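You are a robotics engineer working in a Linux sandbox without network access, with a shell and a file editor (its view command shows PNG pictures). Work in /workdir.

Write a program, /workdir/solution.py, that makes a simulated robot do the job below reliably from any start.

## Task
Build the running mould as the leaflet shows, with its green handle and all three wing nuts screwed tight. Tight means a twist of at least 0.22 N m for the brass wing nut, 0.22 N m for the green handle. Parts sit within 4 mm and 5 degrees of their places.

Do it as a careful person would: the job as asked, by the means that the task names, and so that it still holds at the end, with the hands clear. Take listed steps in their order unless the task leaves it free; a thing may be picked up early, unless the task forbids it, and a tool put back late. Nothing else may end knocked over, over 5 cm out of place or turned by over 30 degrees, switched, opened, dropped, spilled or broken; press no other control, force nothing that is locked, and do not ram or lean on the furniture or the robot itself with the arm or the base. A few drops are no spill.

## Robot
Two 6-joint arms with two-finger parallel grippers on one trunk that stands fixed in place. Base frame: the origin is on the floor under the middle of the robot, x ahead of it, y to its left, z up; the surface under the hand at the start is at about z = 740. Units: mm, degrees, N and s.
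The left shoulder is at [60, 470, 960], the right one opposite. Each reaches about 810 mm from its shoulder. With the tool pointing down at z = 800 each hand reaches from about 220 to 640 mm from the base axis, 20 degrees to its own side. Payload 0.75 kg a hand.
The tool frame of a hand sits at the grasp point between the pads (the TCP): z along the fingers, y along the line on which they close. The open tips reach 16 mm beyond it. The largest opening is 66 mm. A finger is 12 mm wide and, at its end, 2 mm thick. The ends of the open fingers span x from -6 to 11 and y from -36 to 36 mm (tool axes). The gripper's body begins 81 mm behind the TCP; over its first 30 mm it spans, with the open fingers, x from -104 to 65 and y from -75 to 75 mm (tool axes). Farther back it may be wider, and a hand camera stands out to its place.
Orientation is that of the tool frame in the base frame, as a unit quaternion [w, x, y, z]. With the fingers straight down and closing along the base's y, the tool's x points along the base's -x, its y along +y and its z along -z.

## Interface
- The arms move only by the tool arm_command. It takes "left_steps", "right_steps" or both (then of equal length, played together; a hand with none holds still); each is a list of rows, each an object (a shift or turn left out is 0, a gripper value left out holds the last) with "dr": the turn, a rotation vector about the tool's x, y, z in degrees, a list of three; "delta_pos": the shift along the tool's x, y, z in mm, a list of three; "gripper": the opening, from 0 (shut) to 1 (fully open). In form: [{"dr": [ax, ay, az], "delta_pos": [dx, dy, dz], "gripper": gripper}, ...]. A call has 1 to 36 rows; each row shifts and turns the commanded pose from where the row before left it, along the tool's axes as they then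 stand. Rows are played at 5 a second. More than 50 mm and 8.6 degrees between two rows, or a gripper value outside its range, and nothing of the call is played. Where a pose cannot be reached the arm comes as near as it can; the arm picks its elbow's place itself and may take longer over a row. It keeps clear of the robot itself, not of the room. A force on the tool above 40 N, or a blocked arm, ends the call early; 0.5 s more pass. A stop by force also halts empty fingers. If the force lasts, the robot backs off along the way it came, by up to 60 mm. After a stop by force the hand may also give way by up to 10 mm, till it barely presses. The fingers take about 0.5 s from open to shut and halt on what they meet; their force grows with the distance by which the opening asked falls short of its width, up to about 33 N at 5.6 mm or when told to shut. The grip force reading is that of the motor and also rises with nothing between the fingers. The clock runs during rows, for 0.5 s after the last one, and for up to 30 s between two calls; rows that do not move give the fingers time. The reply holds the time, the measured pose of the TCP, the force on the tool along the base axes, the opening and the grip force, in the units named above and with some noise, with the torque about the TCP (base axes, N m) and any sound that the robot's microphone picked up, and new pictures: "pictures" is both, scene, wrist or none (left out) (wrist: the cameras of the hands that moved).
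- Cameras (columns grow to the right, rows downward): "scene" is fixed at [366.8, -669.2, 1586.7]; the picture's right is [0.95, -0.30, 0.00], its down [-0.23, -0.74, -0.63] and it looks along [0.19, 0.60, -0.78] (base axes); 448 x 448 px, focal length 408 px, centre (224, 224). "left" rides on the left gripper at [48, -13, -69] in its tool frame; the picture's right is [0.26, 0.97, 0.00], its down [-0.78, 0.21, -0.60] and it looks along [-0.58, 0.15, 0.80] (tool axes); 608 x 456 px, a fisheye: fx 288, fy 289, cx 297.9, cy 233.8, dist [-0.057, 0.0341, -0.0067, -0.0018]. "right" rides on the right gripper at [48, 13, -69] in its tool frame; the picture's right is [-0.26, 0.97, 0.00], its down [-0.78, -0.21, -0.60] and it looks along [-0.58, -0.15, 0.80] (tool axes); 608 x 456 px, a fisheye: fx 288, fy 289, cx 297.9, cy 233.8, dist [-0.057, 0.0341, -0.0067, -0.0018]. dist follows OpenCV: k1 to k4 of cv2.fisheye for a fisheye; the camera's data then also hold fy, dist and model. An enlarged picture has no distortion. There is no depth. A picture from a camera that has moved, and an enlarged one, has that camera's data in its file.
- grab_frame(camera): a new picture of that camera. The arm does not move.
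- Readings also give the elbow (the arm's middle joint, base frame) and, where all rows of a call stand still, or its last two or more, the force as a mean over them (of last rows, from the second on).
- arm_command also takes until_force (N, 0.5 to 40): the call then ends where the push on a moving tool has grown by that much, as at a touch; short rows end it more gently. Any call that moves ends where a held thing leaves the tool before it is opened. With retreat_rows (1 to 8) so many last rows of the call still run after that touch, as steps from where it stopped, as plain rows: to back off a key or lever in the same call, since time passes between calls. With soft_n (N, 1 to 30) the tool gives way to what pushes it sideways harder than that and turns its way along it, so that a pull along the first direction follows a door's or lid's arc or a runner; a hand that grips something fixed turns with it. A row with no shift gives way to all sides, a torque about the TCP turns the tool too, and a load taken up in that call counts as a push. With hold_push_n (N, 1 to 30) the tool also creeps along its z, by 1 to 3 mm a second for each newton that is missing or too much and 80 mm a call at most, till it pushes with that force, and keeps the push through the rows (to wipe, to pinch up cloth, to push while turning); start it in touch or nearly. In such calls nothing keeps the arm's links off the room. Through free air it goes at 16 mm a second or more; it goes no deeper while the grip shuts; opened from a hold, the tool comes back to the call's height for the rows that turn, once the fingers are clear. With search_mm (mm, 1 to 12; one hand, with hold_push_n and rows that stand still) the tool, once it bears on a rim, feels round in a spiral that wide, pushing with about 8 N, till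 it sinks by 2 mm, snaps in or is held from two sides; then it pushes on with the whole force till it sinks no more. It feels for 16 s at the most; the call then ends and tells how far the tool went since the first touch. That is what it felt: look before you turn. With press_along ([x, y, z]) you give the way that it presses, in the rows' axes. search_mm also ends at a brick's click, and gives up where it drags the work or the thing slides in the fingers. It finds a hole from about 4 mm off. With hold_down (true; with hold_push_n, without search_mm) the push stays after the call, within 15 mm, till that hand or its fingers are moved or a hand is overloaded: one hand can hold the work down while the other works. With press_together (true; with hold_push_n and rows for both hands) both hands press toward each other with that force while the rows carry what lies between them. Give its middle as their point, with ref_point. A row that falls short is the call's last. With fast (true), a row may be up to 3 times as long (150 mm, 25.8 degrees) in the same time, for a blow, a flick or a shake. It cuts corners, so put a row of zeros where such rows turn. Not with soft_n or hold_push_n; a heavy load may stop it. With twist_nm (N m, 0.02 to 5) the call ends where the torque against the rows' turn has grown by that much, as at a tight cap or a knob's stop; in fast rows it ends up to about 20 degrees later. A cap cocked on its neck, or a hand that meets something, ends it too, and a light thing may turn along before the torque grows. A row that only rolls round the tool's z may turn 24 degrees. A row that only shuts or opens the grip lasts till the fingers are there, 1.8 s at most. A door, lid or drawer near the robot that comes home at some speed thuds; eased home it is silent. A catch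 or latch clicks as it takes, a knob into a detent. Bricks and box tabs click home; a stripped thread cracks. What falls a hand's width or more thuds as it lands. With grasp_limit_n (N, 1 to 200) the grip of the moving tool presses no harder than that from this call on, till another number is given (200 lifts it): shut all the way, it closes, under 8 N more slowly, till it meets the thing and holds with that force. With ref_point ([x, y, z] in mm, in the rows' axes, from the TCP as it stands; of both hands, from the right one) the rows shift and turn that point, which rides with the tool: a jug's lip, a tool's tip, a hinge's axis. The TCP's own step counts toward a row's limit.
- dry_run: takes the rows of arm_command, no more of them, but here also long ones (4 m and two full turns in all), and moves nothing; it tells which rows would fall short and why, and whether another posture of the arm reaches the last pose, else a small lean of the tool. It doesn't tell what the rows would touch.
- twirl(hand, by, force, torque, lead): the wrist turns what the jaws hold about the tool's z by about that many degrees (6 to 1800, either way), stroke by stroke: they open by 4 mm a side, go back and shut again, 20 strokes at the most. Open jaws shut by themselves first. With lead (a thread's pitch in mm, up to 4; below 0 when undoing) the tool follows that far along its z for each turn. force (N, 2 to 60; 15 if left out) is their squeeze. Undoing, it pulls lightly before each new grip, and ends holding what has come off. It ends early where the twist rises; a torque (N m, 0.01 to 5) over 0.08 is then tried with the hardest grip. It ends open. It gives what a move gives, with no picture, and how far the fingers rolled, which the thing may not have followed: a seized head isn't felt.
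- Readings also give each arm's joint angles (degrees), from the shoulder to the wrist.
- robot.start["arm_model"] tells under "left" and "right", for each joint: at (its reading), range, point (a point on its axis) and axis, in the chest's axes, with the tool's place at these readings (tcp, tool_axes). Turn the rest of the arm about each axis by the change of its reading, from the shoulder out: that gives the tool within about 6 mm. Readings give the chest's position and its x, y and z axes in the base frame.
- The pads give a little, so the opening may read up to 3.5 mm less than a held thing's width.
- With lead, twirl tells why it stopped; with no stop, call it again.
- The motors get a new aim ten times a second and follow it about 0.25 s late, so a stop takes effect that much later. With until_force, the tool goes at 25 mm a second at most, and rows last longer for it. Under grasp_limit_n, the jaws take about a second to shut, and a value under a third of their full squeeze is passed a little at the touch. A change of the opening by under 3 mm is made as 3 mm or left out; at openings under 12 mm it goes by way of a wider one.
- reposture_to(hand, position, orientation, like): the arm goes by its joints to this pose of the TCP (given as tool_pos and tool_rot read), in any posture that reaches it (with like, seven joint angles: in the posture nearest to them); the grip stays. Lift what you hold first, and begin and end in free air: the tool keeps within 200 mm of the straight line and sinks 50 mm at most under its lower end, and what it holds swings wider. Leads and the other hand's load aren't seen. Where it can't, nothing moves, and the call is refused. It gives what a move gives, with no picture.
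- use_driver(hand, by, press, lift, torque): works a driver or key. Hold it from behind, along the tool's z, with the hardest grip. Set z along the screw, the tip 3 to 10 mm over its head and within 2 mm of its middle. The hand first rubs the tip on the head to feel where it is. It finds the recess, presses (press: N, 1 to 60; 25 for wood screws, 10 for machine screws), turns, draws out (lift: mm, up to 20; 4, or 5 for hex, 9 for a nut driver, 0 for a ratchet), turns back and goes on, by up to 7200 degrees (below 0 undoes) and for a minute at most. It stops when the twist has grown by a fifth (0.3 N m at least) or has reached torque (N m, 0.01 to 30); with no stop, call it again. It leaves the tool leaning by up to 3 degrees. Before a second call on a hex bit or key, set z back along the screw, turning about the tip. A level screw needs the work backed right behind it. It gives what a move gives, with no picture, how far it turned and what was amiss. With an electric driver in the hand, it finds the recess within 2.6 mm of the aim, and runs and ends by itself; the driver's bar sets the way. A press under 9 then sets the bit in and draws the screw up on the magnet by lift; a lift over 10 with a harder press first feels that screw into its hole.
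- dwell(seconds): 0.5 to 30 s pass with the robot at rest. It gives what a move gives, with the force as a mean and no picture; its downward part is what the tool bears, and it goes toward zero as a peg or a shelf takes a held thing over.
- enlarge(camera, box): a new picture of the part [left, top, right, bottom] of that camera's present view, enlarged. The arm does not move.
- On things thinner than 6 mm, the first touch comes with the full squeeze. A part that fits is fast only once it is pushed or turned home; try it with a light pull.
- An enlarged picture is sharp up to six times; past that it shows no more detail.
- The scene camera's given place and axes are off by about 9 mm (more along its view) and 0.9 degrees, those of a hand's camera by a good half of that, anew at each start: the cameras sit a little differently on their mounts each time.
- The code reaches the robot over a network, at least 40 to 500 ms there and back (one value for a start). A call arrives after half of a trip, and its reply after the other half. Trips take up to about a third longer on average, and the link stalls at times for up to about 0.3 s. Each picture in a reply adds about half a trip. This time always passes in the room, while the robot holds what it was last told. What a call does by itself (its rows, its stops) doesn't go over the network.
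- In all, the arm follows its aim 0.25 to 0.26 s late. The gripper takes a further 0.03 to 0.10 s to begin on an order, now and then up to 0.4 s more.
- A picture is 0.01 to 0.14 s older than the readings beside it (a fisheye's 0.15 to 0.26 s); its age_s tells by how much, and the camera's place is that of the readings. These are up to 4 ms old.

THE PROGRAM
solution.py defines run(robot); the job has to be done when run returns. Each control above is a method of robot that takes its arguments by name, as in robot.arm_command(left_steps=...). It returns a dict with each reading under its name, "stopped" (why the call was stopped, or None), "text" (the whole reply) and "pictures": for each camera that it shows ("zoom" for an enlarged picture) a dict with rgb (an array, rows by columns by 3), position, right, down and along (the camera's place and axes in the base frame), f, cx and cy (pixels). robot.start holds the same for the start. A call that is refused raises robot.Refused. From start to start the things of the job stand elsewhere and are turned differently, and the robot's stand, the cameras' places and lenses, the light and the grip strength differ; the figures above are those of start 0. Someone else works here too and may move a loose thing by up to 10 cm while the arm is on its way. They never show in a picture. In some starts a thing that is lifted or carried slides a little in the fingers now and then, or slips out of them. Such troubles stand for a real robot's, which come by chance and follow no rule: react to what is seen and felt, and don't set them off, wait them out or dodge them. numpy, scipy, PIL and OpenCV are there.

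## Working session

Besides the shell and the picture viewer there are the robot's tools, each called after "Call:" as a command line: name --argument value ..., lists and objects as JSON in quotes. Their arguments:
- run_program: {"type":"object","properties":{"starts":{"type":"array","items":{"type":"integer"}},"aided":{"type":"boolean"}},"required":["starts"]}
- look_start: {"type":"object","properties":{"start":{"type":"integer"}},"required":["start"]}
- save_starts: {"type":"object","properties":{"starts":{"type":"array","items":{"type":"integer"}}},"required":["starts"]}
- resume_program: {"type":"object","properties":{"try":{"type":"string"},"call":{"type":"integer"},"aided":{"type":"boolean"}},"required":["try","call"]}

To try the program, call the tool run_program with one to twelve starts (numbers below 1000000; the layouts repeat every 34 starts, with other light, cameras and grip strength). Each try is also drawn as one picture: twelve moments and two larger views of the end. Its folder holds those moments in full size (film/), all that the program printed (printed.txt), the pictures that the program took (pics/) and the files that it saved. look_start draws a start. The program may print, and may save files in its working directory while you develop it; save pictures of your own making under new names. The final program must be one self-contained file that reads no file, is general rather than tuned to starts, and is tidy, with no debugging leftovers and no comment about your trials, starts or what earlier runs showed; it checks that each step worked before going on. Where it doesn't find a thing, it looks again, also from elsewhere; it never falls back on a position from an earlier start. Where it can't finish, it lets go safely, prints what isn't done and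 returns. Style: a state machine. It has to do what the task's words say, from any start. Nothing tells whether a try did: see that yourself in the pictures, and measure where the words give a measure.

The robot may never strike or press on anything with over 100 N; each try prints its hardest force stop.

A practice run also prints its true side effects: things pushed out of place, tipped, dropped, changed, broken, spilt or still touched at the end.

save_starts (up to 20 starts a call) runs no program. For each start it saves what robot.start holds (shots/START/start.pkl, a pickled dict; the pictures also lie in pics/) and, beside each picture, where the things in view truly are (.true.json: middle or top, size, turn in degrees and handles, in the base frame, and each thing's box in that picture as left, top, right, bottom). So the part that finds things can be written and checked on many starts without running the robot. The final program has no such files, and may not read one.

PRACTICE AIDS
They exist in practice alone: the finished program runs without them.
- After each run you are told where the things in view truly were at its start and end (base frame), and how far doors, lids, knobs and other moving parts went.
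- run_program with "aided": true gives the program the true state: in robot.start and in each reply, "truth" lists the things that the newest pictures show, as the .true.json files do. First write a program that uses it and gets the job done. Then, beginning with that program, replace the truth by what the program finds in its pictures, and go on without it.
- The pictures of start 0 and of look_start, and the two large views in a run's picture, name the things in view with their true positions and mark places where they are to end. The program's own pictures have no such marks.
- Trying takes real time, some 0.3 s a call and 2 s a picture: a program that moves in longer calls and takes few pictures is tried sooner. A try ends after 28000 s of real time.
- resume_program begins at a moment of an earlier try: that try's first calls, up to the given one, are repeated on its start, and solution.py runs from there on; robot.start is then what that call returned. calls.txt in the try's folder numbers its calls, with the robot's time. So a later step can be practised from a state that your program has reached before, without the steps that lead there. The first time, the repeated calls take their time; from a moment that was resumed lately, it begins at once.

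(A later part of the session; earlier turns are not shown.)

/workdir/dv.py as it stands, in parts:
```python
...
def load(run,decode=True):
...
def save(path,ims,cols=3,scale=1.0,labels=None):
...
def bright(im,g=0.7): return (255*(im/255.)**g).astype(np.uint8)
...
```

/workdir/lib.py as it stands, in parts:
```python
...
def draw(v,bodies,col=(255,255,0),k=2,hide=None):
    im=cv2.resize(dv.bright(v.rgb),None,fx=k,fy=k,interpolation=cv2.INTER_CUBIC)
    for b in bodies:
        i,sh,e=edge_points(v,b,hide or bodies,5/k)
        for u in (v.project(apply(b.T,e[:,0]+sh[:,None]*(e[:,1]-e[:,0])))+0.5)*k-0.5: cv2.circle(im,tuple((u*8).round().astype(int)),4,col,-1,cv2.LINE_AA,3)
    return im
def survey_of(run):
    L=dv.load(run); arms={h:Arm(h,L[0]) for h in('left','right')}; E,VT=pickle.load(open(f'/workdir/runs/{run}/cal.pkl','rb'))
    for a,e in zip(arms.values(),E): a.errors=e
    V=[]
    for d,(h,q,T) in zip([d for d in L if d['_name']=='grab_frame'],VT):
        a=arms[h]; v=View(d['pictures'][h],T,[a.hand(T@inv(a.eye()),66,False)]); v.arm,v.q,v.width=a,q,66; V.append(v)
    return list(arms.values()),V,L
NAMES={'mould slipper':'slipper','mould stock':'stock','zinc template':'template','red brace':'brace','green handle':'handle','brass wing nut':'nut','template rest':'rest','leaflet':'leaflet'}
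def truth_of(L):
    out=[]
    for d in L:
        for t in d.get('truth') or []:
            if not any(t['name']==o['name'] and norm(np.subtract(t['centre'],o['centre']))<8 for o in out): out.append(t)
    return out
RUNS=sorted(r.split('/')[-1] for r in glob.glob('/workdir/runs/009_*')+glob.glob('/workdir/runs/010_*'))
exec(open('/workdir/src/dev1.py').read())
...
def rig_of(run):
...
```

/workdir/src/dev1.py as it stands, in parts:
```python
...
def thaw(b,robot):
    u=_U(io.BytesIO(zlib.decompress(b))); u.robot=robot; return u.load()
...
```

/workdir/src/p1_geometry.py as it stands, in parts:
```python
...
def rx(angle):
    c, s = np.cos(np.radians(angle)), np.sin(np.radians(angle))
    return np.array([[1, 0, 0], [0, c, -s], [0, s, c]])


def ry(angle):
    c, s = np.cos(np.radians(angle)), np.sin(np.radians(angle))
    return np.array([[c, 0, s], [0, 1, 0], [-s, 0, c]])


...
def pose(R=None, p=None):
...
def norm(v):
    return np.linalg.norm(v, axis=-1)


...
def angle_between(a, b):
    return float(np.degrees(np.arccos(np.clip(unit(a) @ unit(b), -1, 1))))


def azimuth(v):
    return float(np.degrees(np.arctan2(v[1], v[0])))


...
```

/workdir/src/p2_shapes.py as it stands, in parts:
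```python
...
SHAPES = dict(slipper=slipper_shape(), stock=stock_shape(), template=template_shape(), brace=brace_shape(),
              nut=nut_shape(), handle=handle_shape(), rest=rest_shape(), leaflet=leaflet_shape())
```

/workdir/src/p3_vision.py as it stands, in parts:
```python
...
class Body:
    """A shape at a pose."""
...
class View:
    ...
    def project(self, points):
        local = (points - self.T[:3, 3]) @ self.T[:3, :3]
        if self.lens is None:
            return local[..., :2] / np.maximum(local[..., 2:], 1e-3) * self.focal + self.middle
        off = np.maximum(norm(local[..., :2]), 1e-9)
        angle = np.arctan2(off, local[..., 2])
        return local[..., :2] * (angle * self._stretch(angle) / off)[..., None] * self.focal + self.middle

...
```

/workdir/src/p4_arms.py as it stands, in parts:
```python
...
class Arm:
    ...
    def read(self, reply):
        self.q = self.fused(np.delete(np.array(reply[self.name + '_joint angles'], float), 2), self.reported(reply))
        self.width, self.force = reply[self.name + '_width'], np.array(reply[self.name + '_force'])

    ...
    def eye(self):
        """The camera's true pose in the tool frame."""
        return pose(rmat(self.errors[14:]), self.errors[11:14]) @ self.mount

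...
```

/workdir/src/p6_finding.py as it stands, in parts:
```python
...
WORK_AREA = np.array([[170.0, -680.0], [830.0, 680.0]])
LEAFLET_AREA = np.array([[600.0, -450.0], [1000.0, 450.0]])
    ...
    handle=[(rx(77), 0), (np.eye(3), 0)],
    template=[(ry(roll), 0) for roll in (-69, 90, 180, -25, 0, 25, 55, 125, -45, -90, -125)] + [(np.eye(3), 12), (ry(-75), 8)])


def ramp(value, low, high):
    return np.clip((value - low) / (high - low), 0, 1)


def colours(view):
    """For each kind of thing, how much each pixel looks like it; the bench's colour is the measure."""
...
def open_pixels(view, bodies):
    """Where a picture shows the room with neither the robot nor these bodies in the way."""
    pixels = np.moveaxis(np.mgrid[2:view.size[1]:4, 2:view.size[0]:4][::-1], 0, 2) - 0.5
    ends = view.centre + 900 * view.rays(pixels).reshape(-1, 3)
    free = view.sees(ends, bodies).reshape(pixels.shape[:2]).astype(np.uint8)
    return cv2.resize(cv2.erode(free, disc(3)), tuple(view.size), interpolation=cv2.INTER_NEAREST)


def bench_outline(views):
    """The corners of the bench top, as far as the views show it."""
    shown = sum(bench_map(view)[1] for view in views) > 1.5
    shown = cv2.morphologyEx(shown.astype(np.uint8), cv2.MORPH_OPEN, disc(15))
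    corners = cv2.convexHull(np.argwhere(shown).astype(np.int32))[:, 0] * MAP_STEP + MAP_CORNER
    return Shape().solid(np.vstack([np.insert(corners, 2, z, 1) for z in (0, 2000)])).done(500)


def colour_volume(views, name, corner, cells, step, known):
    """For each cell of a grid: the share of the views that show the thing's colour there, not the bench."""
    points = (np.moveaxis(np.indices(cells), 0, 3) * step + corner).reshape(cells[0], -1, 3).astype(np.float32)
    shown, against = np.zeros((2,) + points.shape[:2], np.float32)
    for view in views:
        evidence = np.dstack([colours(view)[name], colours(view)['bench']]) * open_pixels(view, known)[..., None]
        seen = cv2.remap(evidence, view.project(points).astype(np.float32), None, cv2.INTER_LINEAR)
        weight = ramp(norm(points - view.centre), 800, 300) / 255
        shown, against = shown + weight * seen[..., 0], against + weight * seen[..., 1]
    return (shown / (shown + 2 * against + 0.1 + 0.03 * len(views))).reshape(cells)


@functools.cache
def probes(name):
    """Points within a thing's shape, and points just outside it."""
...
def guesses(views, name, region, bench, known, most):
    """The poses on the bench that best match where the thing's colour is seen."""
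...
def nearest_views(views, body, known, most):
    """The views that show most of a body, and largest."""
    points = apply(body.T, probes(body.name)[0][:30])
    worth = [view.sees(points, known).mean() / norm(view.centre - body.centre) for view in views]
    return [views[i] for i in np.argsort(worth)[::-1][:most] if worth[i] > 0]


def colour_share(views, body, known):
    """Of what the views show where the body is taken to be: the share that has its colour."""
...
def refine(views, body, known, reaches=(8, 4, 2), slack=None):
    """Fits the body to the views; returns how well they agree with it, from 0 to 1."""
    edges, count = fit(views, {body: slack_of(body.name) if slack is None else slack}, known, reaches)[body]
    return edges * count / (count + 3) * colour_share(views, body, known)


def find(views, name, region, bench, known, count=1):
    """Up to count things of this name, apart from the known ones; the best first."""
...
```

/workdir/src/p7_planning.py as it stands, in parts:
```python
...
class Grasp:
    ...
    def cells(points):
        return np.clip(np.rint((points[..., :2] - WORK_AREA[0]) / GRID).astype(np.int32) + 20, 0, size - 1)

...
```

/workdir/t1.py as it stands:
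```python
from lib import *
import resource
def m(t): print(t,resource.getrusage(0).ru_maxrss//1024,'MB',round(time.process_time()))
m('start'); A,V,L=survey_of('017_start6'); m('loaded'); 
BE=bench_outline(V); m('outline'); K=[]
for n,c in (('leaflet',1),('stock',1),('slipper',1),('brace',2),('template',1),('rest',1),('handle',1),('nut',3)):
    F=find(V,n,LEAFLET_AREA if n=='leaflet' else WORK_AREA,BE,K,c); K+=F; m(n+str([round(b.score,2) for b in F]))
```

```bash
cd /workdir && export OMP_NUM_THREADS=1 OPENBLAS_NUM_THREADS=1; python - <<'E'
s=open('src/p6_finding.py').read()
a=s.index("    points = (np.moveaxis(np.indices(cells)"); b=s.index("@functools.cache\ndef probes")
s=s[:a]+'''    flat = (np.moveaxis(np.indices(cells[:2] + (1,)), 0, 3)[:, :, 0] * step + corner).astype(np.float32)
    shown, against = np.zeros((2,) + cells, np.float32)
    for view in views:
        evidence = np.dstack([colours(view)[name], colours(view)['bench']]) * open_pixels(view, known)[..., None]
        for level in range(cells[2]):
            points = flat[::2, ::2] + level * step * Z
            coarse = np.dstack([view.project(points), ramp(norm(points - view.centre), 800, 300) / 255]).astype(np.float32)
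            fine = cv2.warpAffine(coarse, np.eye(2, 3) * 2, cells[1::-1], borderMode=cv2.BORDER_REPLICATE)
            seen = cv2.remap(evidence, fine[..., :2].copy(), None, cv2.INTER_LINEAR)
            shown[..., level] += fine[..., 2] * seen[..., 0]
            against[..., level] += fine[..., 2] * seen[..., 1]
    return shown / (shown + 2 * against + 0.1 + 0.03 * len(views))


'''+s[b:]
open('src/p6_finding.py','w').write(s)
s=open('lib.py').read()
s=s.replace("glob.glob('/workdir/runs/010_*'))","glob.glob('/workdir/runs/010_*')+glob.glob('/workdir/runs/017_*')+glob.glob('/workdir/runs/018_*'))\nRUNS.sort(key=lambda r:int(r.split('start')[1]))")
open('lib.py','w').write(s)
E
python t1.py; cat > t2.py <<'E'
from lib import *
ims=[]
for run in sys.argv[1:]:
    A,V,L=survey_of(run); t=[t for t in truth_of(L) if t['name']=='zinc template'][0]; c=np.array(t['centre']); print(t)
    K=thaw(L[-1]['_before'],None).bodies
    b=Body('template',SHAPES['template'],pose(None,c-SHAPES['template'].centre))
    for v in nearest_views(V,b,[],4):
        u=(v.project(c)*2).astype(int); im=draw(v,[k for k in K if k.name in('template','rest')],hide=K); im=cv2.copyMakeBorder(im,200,200,200,200,0); ims.append(im[u[1]+10:u[1]+390,u[0]+10:u[0]+390])
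dv.save('tmp/a.png',ims,4)
E
python t2.py 018_start25 018_start26 018_start29 018_start32
```

```text
start 82 MB 0
loaded 107 MB 0
outline 149 MB 2
leaflet[0.74] 202 MB 4
stock[0.76] 247 MB 7
slipper[0.74] 263 MB 12
brace[0.85, 0.83] 263 MB 14
template[0.59] 277 MB 22
rest[0.78] 282 MB 26
handle[0.47] 287 MB 30
nut[0.77, 0.74, 0.71] 287 MB 34
{'name': 'zinc template', 'centre': [398.0, 373.0, 783.0], 'size': [23.0, 177.0, 70.0], 'yaw': -33.0, 'tilt': 9, 'foot_top_z': [738.0, 828.0]}
{'name': 'zinc template', 'centre': [476.0, 317.0, 785.0], 'size': [23.0, 177.0, 70.0], 'yaw': -94.0, 'tilt': 13, 'foot_top_z': [731.0, 839.0]}
{'name': 'zinc template', 'centre': [490.0, 354.0, 750.0], 'size': [23.0, 177.0, 70.0], 'yaw': -89.0, 'tilt': 59, 'foot_top_z': [722.0, 778.0]}
{'name': 'zinc template', 'centre': [371.0, 220.0, 744.0], 'size': [23.0, 177.0, 70.0], 'yaw': -86.0, 'tilt': 69, 'foot_top_z': [720.0, 767.0]}
```

View /workdir/tmp/a.png

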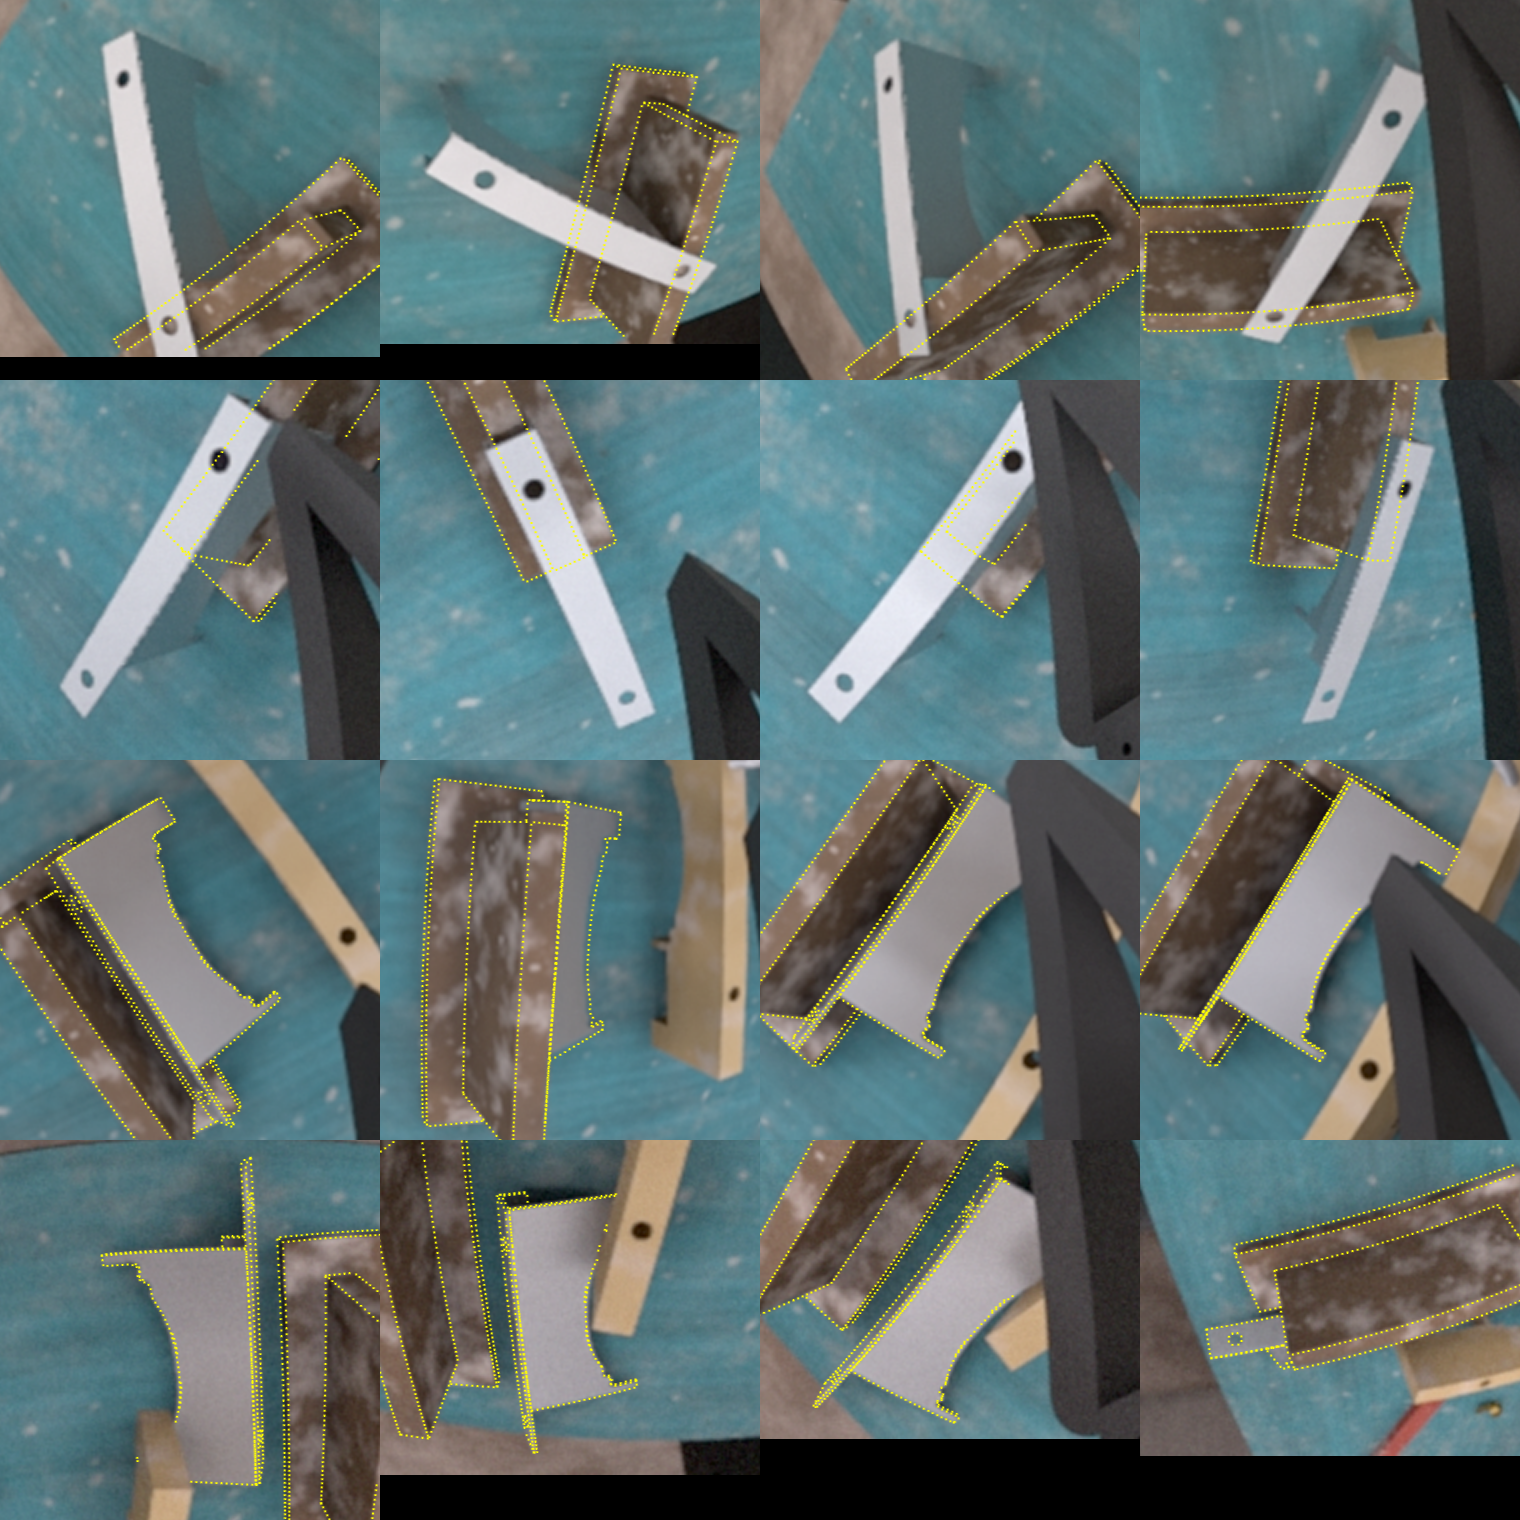

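```bash
cd /workdir && export OMP_NUM_THREADS=1 OPENBLAS_NUM_THREADS=1; python - <<'E'
s=open('src/p6_finding.py').read()
s=s.replace("+ [(np.eye(3), 12), (ry(-75), 8)])","\n    + [(rx(pitch), 0) for pitch in (-13, -7, 7, 13)] + [(np.eye(3), 12), (ry(-75), 8), (ry(-59), 0)])").replace(", -125)] \n",", -125)]\n")
open('src/p6_finding.py','w').write(s)
E
cat > tdet.py <<'E'
from lib import *
for run in sys.argv[1:] or RUNS:
    A,V,L=survey_of(run); TR=truth_of(L); del L
    K=[]; BE=bench_outline(V); out=[]
    for n,c in (('leaflet',1),('stock',1),('slipper',1),('brace',2),('rest',1),('template',1),('handle',1),('nut',3)):
        t0=time.time(); F=find(V,n,LEAFLET_AREA if n=='leaflet' else WORK_AREA,BE,K,c); K+=F; s=n[:4]
        for b in F:
            d=min(norm(np.array(t['centre'])-b.centre) for t in TR if NAMES.get(t['name'])==n)
            s+=f' {b.score:.2f}'+(f'!({d:.0f})' if d>(11 if n!='leaflet' else 25) else '')
        out.append(s+(' MISSING' if len(F)<c else ''))
    print(run[4:],' '.join(out),flush=True); pickle.dump([(b.name,b.T) for b in K],open(f'tmp/det_{run}.pkl','wb'))
E
R=$(python -c "from lib import *; print(' '.join(RUNS))"); A=$(echo $R | cut -d' ' -f1-17); B=$(echo $R | cut -d' ' -f18-); (python tdet.py $A > tmp/o1 2>&1 &); timeout 570 python tdet.py $B > tmp/o2 2>&1; cat tmp/o1 tmp/o2
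```

```text
start0 leaf 0.70 stoc 0.79 slip 0.74 brac 0.85 0.84 rest MISSING temp 0.81 hand 0.51 nut 0.77 0.77 0.76
start1 leaf 0.65 stoc 0.75 slip 0.67 brac 0.76 0.73 rest MISSING temp 0.75 hand 0.49 nut 0.71 0.70 0.69
start2 leaf 0.63 stoc 0.82 slip 0.70 brac 0.83 0.80 rest 0.76 temp 0.60 hand 0.44 nut 0.73 0.71 0.69
start3 leaf 0.74 stoc 0.85 slip 0.75 brac 0.81 0.81 rest 0.77 temp 0.68 hand 0.46 nut 0.79 0.72 0.69
start4 leaf 0.71 stoc 0.85 slip 0.72 brac 0.85 0.84 rest 0.77 temp 0.63 hand 0.48 nut 0.78 0.75 0.65
start5 leaf 0.70 stoc 0.85 slip 0.74 brac 0.84 0.82 rest 0.73 temp 0.67 hand 0.42!(15) nut 0.76 0.75 0.74
start6 leaf 0.74 stoc 0.76 slip 0.74 brac 0.85 0.83 rest 0.78 temp 0.59 hand 0.47 nut 0.77 0.74 0.71
start7 leaf 0.64 stoc 0.80 slip 0.76 brac 0.82 0.82 rest 0.80 temp 0.63 hand 0.48 nut 0.78 0.77 0.71
start8 leaf 0.65 stoc 0.73 slip 0.66 brac 0.79 0.73 rest 0.72 temp 0.63 hand 0.44 nut 0.70 0.66 0.63
start9 leaf 0.74 stoc 0.85 slip 0.73 brac 0.81 0.79 rest 0.76 temp 0.69 hand 0.49 nut 0.72 0.72 0.70
start10 leaf 0.63 stoc 0.87 slip 0.76 brac 0.87 0.83 rest 0.68 temp 0.82 hand 0.46 nut 0.78 0.75 0.68
start11 leaf 0.68 stoc 0.88 slip 0.72 brac 0.86 0.82 rest 0.73 temp 0.66 hand 0.45 nut 0.75 0.73 0.72
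start12 leaf 0.61 stoc 0.70 slip 0.71 brac 0.78 0.78 rest 0.63 temp MISSING hand 0.44 nut 0.69 0.66 0.65
start13 leaf 0.65 stoc 0.86 slip 0.74 brac 0.84 0.82 rest 0.76 temp 0.66 hand 0.49 nut 0.77 0.76 0.76
start17 leaf 0.67 stoc 0.83 slip 0.74 brac 0.84 0.81 rest 0.73 temp 0.61 hand 0.44 nut 0.75 0.73 0.72
start18 leaf 0.73 stoc 0.84 slip 0.74 brac 0.85 0.78 rest 0.73 temp 0.65 hand 0.43!(19) nut 0.78 0.78 0.75
start19 leaf 0.60 stoc 0.86 slip 0.75 brac 0.83 0.81 rest 0.79!(11) temp 0.63!(12) hand 0.45!(11) nut 0.79 0.77 0.71
start20 leaf 0.68 stoc 0.82 slip 0.72 brac 0.83 0.83 rest 0.76 temp 0.67 hand 0.50 nut 0.75 0.73 0.71
start21 leaf 0.65 stoc 0.83 slip 0.72 brac 0.85 0.78 rest 0.78 temp 0.59 hand 0.48 nut 0.72 0.71 0.68
start22 leaf 0.79 stoc 0.83 slip 0.71 brac 0.85 0.80 rest MISSING temp 0.77 hand 0.47 nut 0.77 0.77 0.75
start23 leaf 0.69 stoc 0.83 slip 0.74 brac 0.80 0.77 rest 0.81 temp 0.67 hand 0.44 nut 0.77 0.72 0.70
start24 leaf 0.60 stoc 0.81 slip 0.72 brac 0.81 0.77 rest 0.75 temp 0.63 hand 0.49 nut 0.76 0.73 0.72
start25 leaf 0.69 stoc 0.82 slip 0.74 brac 0.88 0.86 rest 0.65 temp MISSING hand 0.41 nut 0.79 0.78 0.77
start26 leaf 0.71 stoc 0.80 slip 0.75 brac 0.88 0.81 rest 0.53 temp MISSING hand 0.47 nut 0.79 0.75 0.75
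start27 leaf 0.71 stoc 0.71 slip 0.70 brac 0.86 0.84 rest 0.73 temp 0.58 hand 0.49 nut 0.74 0.74 0.71
start28 leaf 0.62 stoc 0.82 slip 0.72 brac 0.82 0.80 rest 0.74 temp 0.62 hand 0.44 nut 0.75 0.75 0.74
start29 leaf 0.64 stoc 0.77 slip 0.69 brac 0.79 0.75 rest 0.54 temp 0.48 hand 0.45 nut 0.78 0.75 0.70
start30 leaf 0.62 stoc 0.77 slip 0.71 brac 0.85 0.79 rest 0.78 temp 0.67 hand 0.48 nut 0.77 0.73 0.69
```

```bash
cd /workdir && export OMP_NUM_THREADS=1 OPENBLAS_NUM_THREADS=1; pkill -f tdet.py; sed -i "s/('rest',1),('template',1)/('template',1),('rest',1)/" tdet.py
cat > t1.py <<'E'
from lib import *
ims=[]
for run in sys.argv[1:]:
    A,V,L=survey_of(run); t=[t for t in truth_of(L) if t['name']=='zinc template'][0]; c=np.array(t['centre']); print(run,t)
    K=[Body(n,SHAPES[n],T) for n,T in pickle.load(open(f'tmp/det_{run}.pkl','rb')) if n in('leaflet','stock','slipper','brace')]; BE=bench_outline(V)
    for T in guesses(V,'template',WORK_AREA,BE,K,14):
        b=Body('template',SHAPES['template'],T); d0=norm(b.centre-c); y0=azimuth(T[:3,1])-90; t0=angle_between(T[:3,2],Z); vs=nearest_views(V,b,K,4)
        s=refine(vs,b,K,(12,8,4,2)); print(f' d{d0:.0f} yaw{y0:.0f} tilt{t0:.0f} -> d{norm(b.centre-c):.0f} yaw{azimuth(b.T[:3,1])-90:.0f} tilt{angle_between(b.T[:3,2],Z):.0f} s{s:.2f} col{colour_share(vs,b,K):.2f}')
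    b=Body('template',SHAPES['template'],pose(None,c-SHAPES['template'].centre))
    for v in nearest_views(V,b,[],2): ims+=[dv.bright(v.rgb),colours(v)['template']]
dv.save('tmp/a.png',ims,4,0.6)
E
timeout 500 python t1.py 018_start25 018_start26 017_start12
```

```text
018_start25 {'name': 'zinc template', 'centre': [398.0, 373.0, 783.0], 'size': [23.0, 177.0, 70.0], 'yaw': -33.0, 'tilt': 9, 'foot_top_z': [738.0, 828.0]}
 d374 yaw10 tilt125 -> d373 yaw12 tilt134 s0.20 col0.81
 d376 yaw5 tilt125 -> d375 yaw5 tilt134 s0.21 col0.83
 d383 yaw15 tilt125 -> d377 yaw12 tilt132 s0.17 col0.80
 d381 yaw15 tilt125 -> d378 yaw17 tilt126 s0.15 col0.81
 d434 yaw-120 tilt90 -> d439 yaw-114 tilt97 s0.22 col0.84
 d452 yaw-260 tilt69 -> d453 yaw-258 tilt75 s0.24 col0.83
 d437 yaw-230 tilt69 -> d436 yaw-230 tilt72 s0.17 col0.83
 d444 yaw-245 tilt69 -> d449 yaw-247 tilt71 s0.19 col0.83
 d390 yaw15 tilt125 -> d386 yaw17 tilt124 s0.13 col0.83
 d444 yaw-130 tilt90 -> d447 yaw-129 tilt96 s0.19 col0.85
 d381 yaw0 tilt125 -> d383 yaw1 tilt133 s0.16 col0.82
 d402 yaw-175 tilt90 -> d402 yaw-175 tilt86 s0.34 col0.86
 d388 yaw-130 tilt90 -> d390 yaw-127 tilt91 s0.13 col0.86
 d449 yaw-260 tilt90 -> d452 yaw-258 tilt87 s0.21 col0.86
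018_start26 {'name': 'zinc template', 'centre': [476.0, 317.0, 785.0], 'size': [23.0, 177.0, 70.0], 'yaw': -94.0, 'tilt': 13, 'foot_top_z': [731.0, 839.0]}
 d299 yaw10 tilt125 -> d299 yaw13 tilt134 s0.21 col0.79
 d299 yaw5 tilt125 -> d298 yaw3 tilt134 s0.21 col0.81
 d6 yaw-95 tilt13 -> d1 yaw-94 tilt13 s0.69 col0.85
 d307 yaw15 tilt125 -> d297 yaw12 tilt127 s0.15 col0.76
 d308 yaw10 tilt125 -> d300 yaw8 tilt134 s0.17 col0.81
 d43 yaw90 tilt13 -> d41 yaw86 tilt13 s0.54 col0.86
 d307 yaw20 tilt125 -> d305 yaw18 tilt130 s0.15 col0.74
 d394 yaw-125 tilt90 -> d399 yaw-124 tilt98 s0.19 col0.84
 d405 yaw-250 tilt69 -> d406 yaw-250 tilt70 s0.20 col0.81
 d401 yaw-135 tilt90 -> d405 yaw-133 tilt100 s0.20 col0.84
 d34 yaw90 tilt7 -> d34 yaw89 tilt7 s0.29 col0.80
 d401 yaw-235 tilt90 -> d397 yaw-238 tilt93 s0.20 col0.81
 d390 yaw-205 tilt90 -> d388 yaw-203 tilt89 s0.21 col0.81
 d316 yaw-130 tilt90 -> d318 yaw-128 tilt92 s0.14 col0.82
017_start12 {'name': 'zinc template', 'centre': [512.0, 388.0, 783.0], 'size': [23.0, 177.0, 70.0], 'yaw': -30.0, 'tilt': 6, 'foot_top_z': [739.0, 827.0]}
 d274 yaw10 tilt125 -> d270 yaw10 tilt130 s0.19 col0.84
 d264 yaw5 tilt125 -> d265 yaw5 tilt134 s0.22 col0.80
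 d272 yaw15 tilt125 -> d266 yaw13 tilt126 s0.15 col0.77
 d13 yaw-210 tilt13 -> d7 yaw-210 tilt7 s0.62 col0.93
 d291 yaw-170 tilt90 -> d288 yaw-170 tilt88 s0.33 col0.87
 d267 yaw0 tilt125 -> d269 yaw3 tilt134 s0.21 col0.80
 d333 yaw-130 tilt90 -> d337 yaw-126 tilt97 s0.19 col0.86
 d306 yaw-170 tilt90 -> d310 yaw-170 tilt98 s0.21 col0.87
 d292 yaw-165 tilt90 -> d288 yaw-164 tilt94 s0.23 col0.86
 d277 yaw5 tilt125 -> d276 yaw5 tilt133 s0.22 col0.83
 d322 yaw-80 tilt69 -> d318 yaw-79 tilt64 s0.16 col0.87
 d20 yaw-215 tilt25 -> d18 yaw-213 tilt3 s0.32 col0.85
 d9 yaw-210 tilt0 -> d5 yaw-210 tilt7 s0.65 col0.94
 d282 yaw20 tilt125 -> d275 yaw20 tilt130 s0.15 col0.77
```

View /workdir/tmp/a.png

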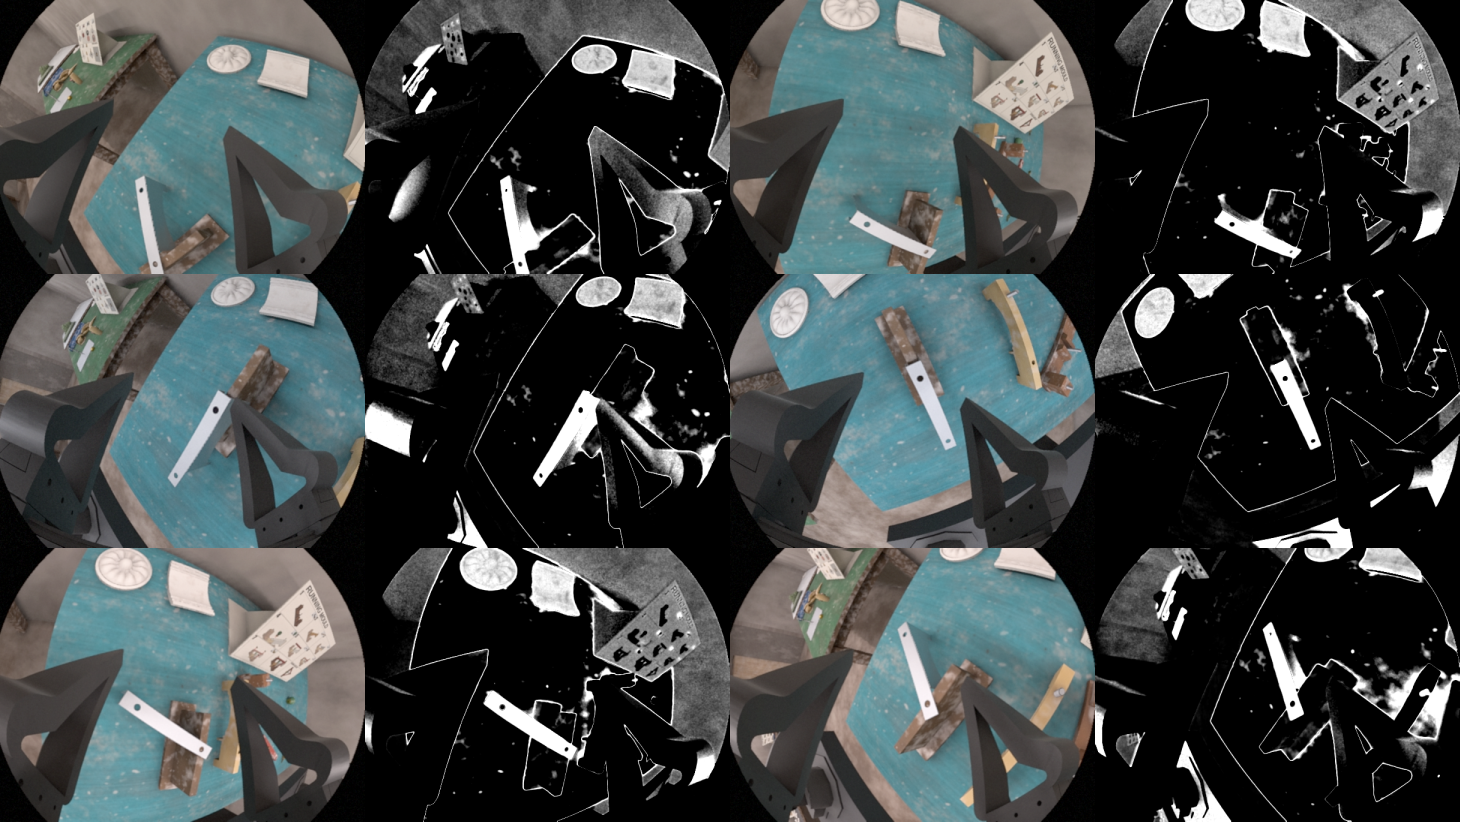

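```bash
cd /workdir; ls; ls src; wc -l src/*.py *.py
```

```text
armfit.py
ba_free.py
design.py
dimfit.py
dims.py
dv.py
gt.py
jd.py
lib.py
mk.py
mont.py
pics
rdet.sh
runs
shots
solution.py
src
start0
sv.py
t1.py
t2.py
tdet.py
tmp
topv.py
dev0.py
dev1.py
e2.py
e3.py
e4.py
e5.py
e6.py
e7.py
e8.py
kin0.py
p1_geometry.py
p2_shapes.py
p3_vision.py
p4_arms.py
p5_motion.py
p6_finding.py
p7_planning.py
vis0.py
x0.py
x1.py
    39 src/dev0.py
    37 src/dev1.py
    30 src/e2.py
    11 src/e3.py
    22 src/e4.py
    30 src/e5.py
    13 src/e6.py
     5 src/e7.py
     9 src/e8.py
    45 src/kin0.py
   110 src/p1_geometry.py
   186 src/p2_shapes.py
   184 src/p3_vision.py
   254 src/p4_arms.py
   199 src/p5_motion.py
   183 src/p6_finding.py
   291 src/p7_planning.py
    75 src/vis0.py
    67 src/x0.py
    11 src/x1.py
    54 armfit.py
    43 ba_free.py
    46 design.py
    41 dimfit.py
    80 dims.py
    44 dv.py
    17 gt.py
     9 jd.py
    50 lib.py
    13 mk.py
    14 mont.py
  1448 solution.py
    13 sv.py
    11 t1.py
     9 t2.py
    11 tdet.py
    17 topv.py
  3721 total
```

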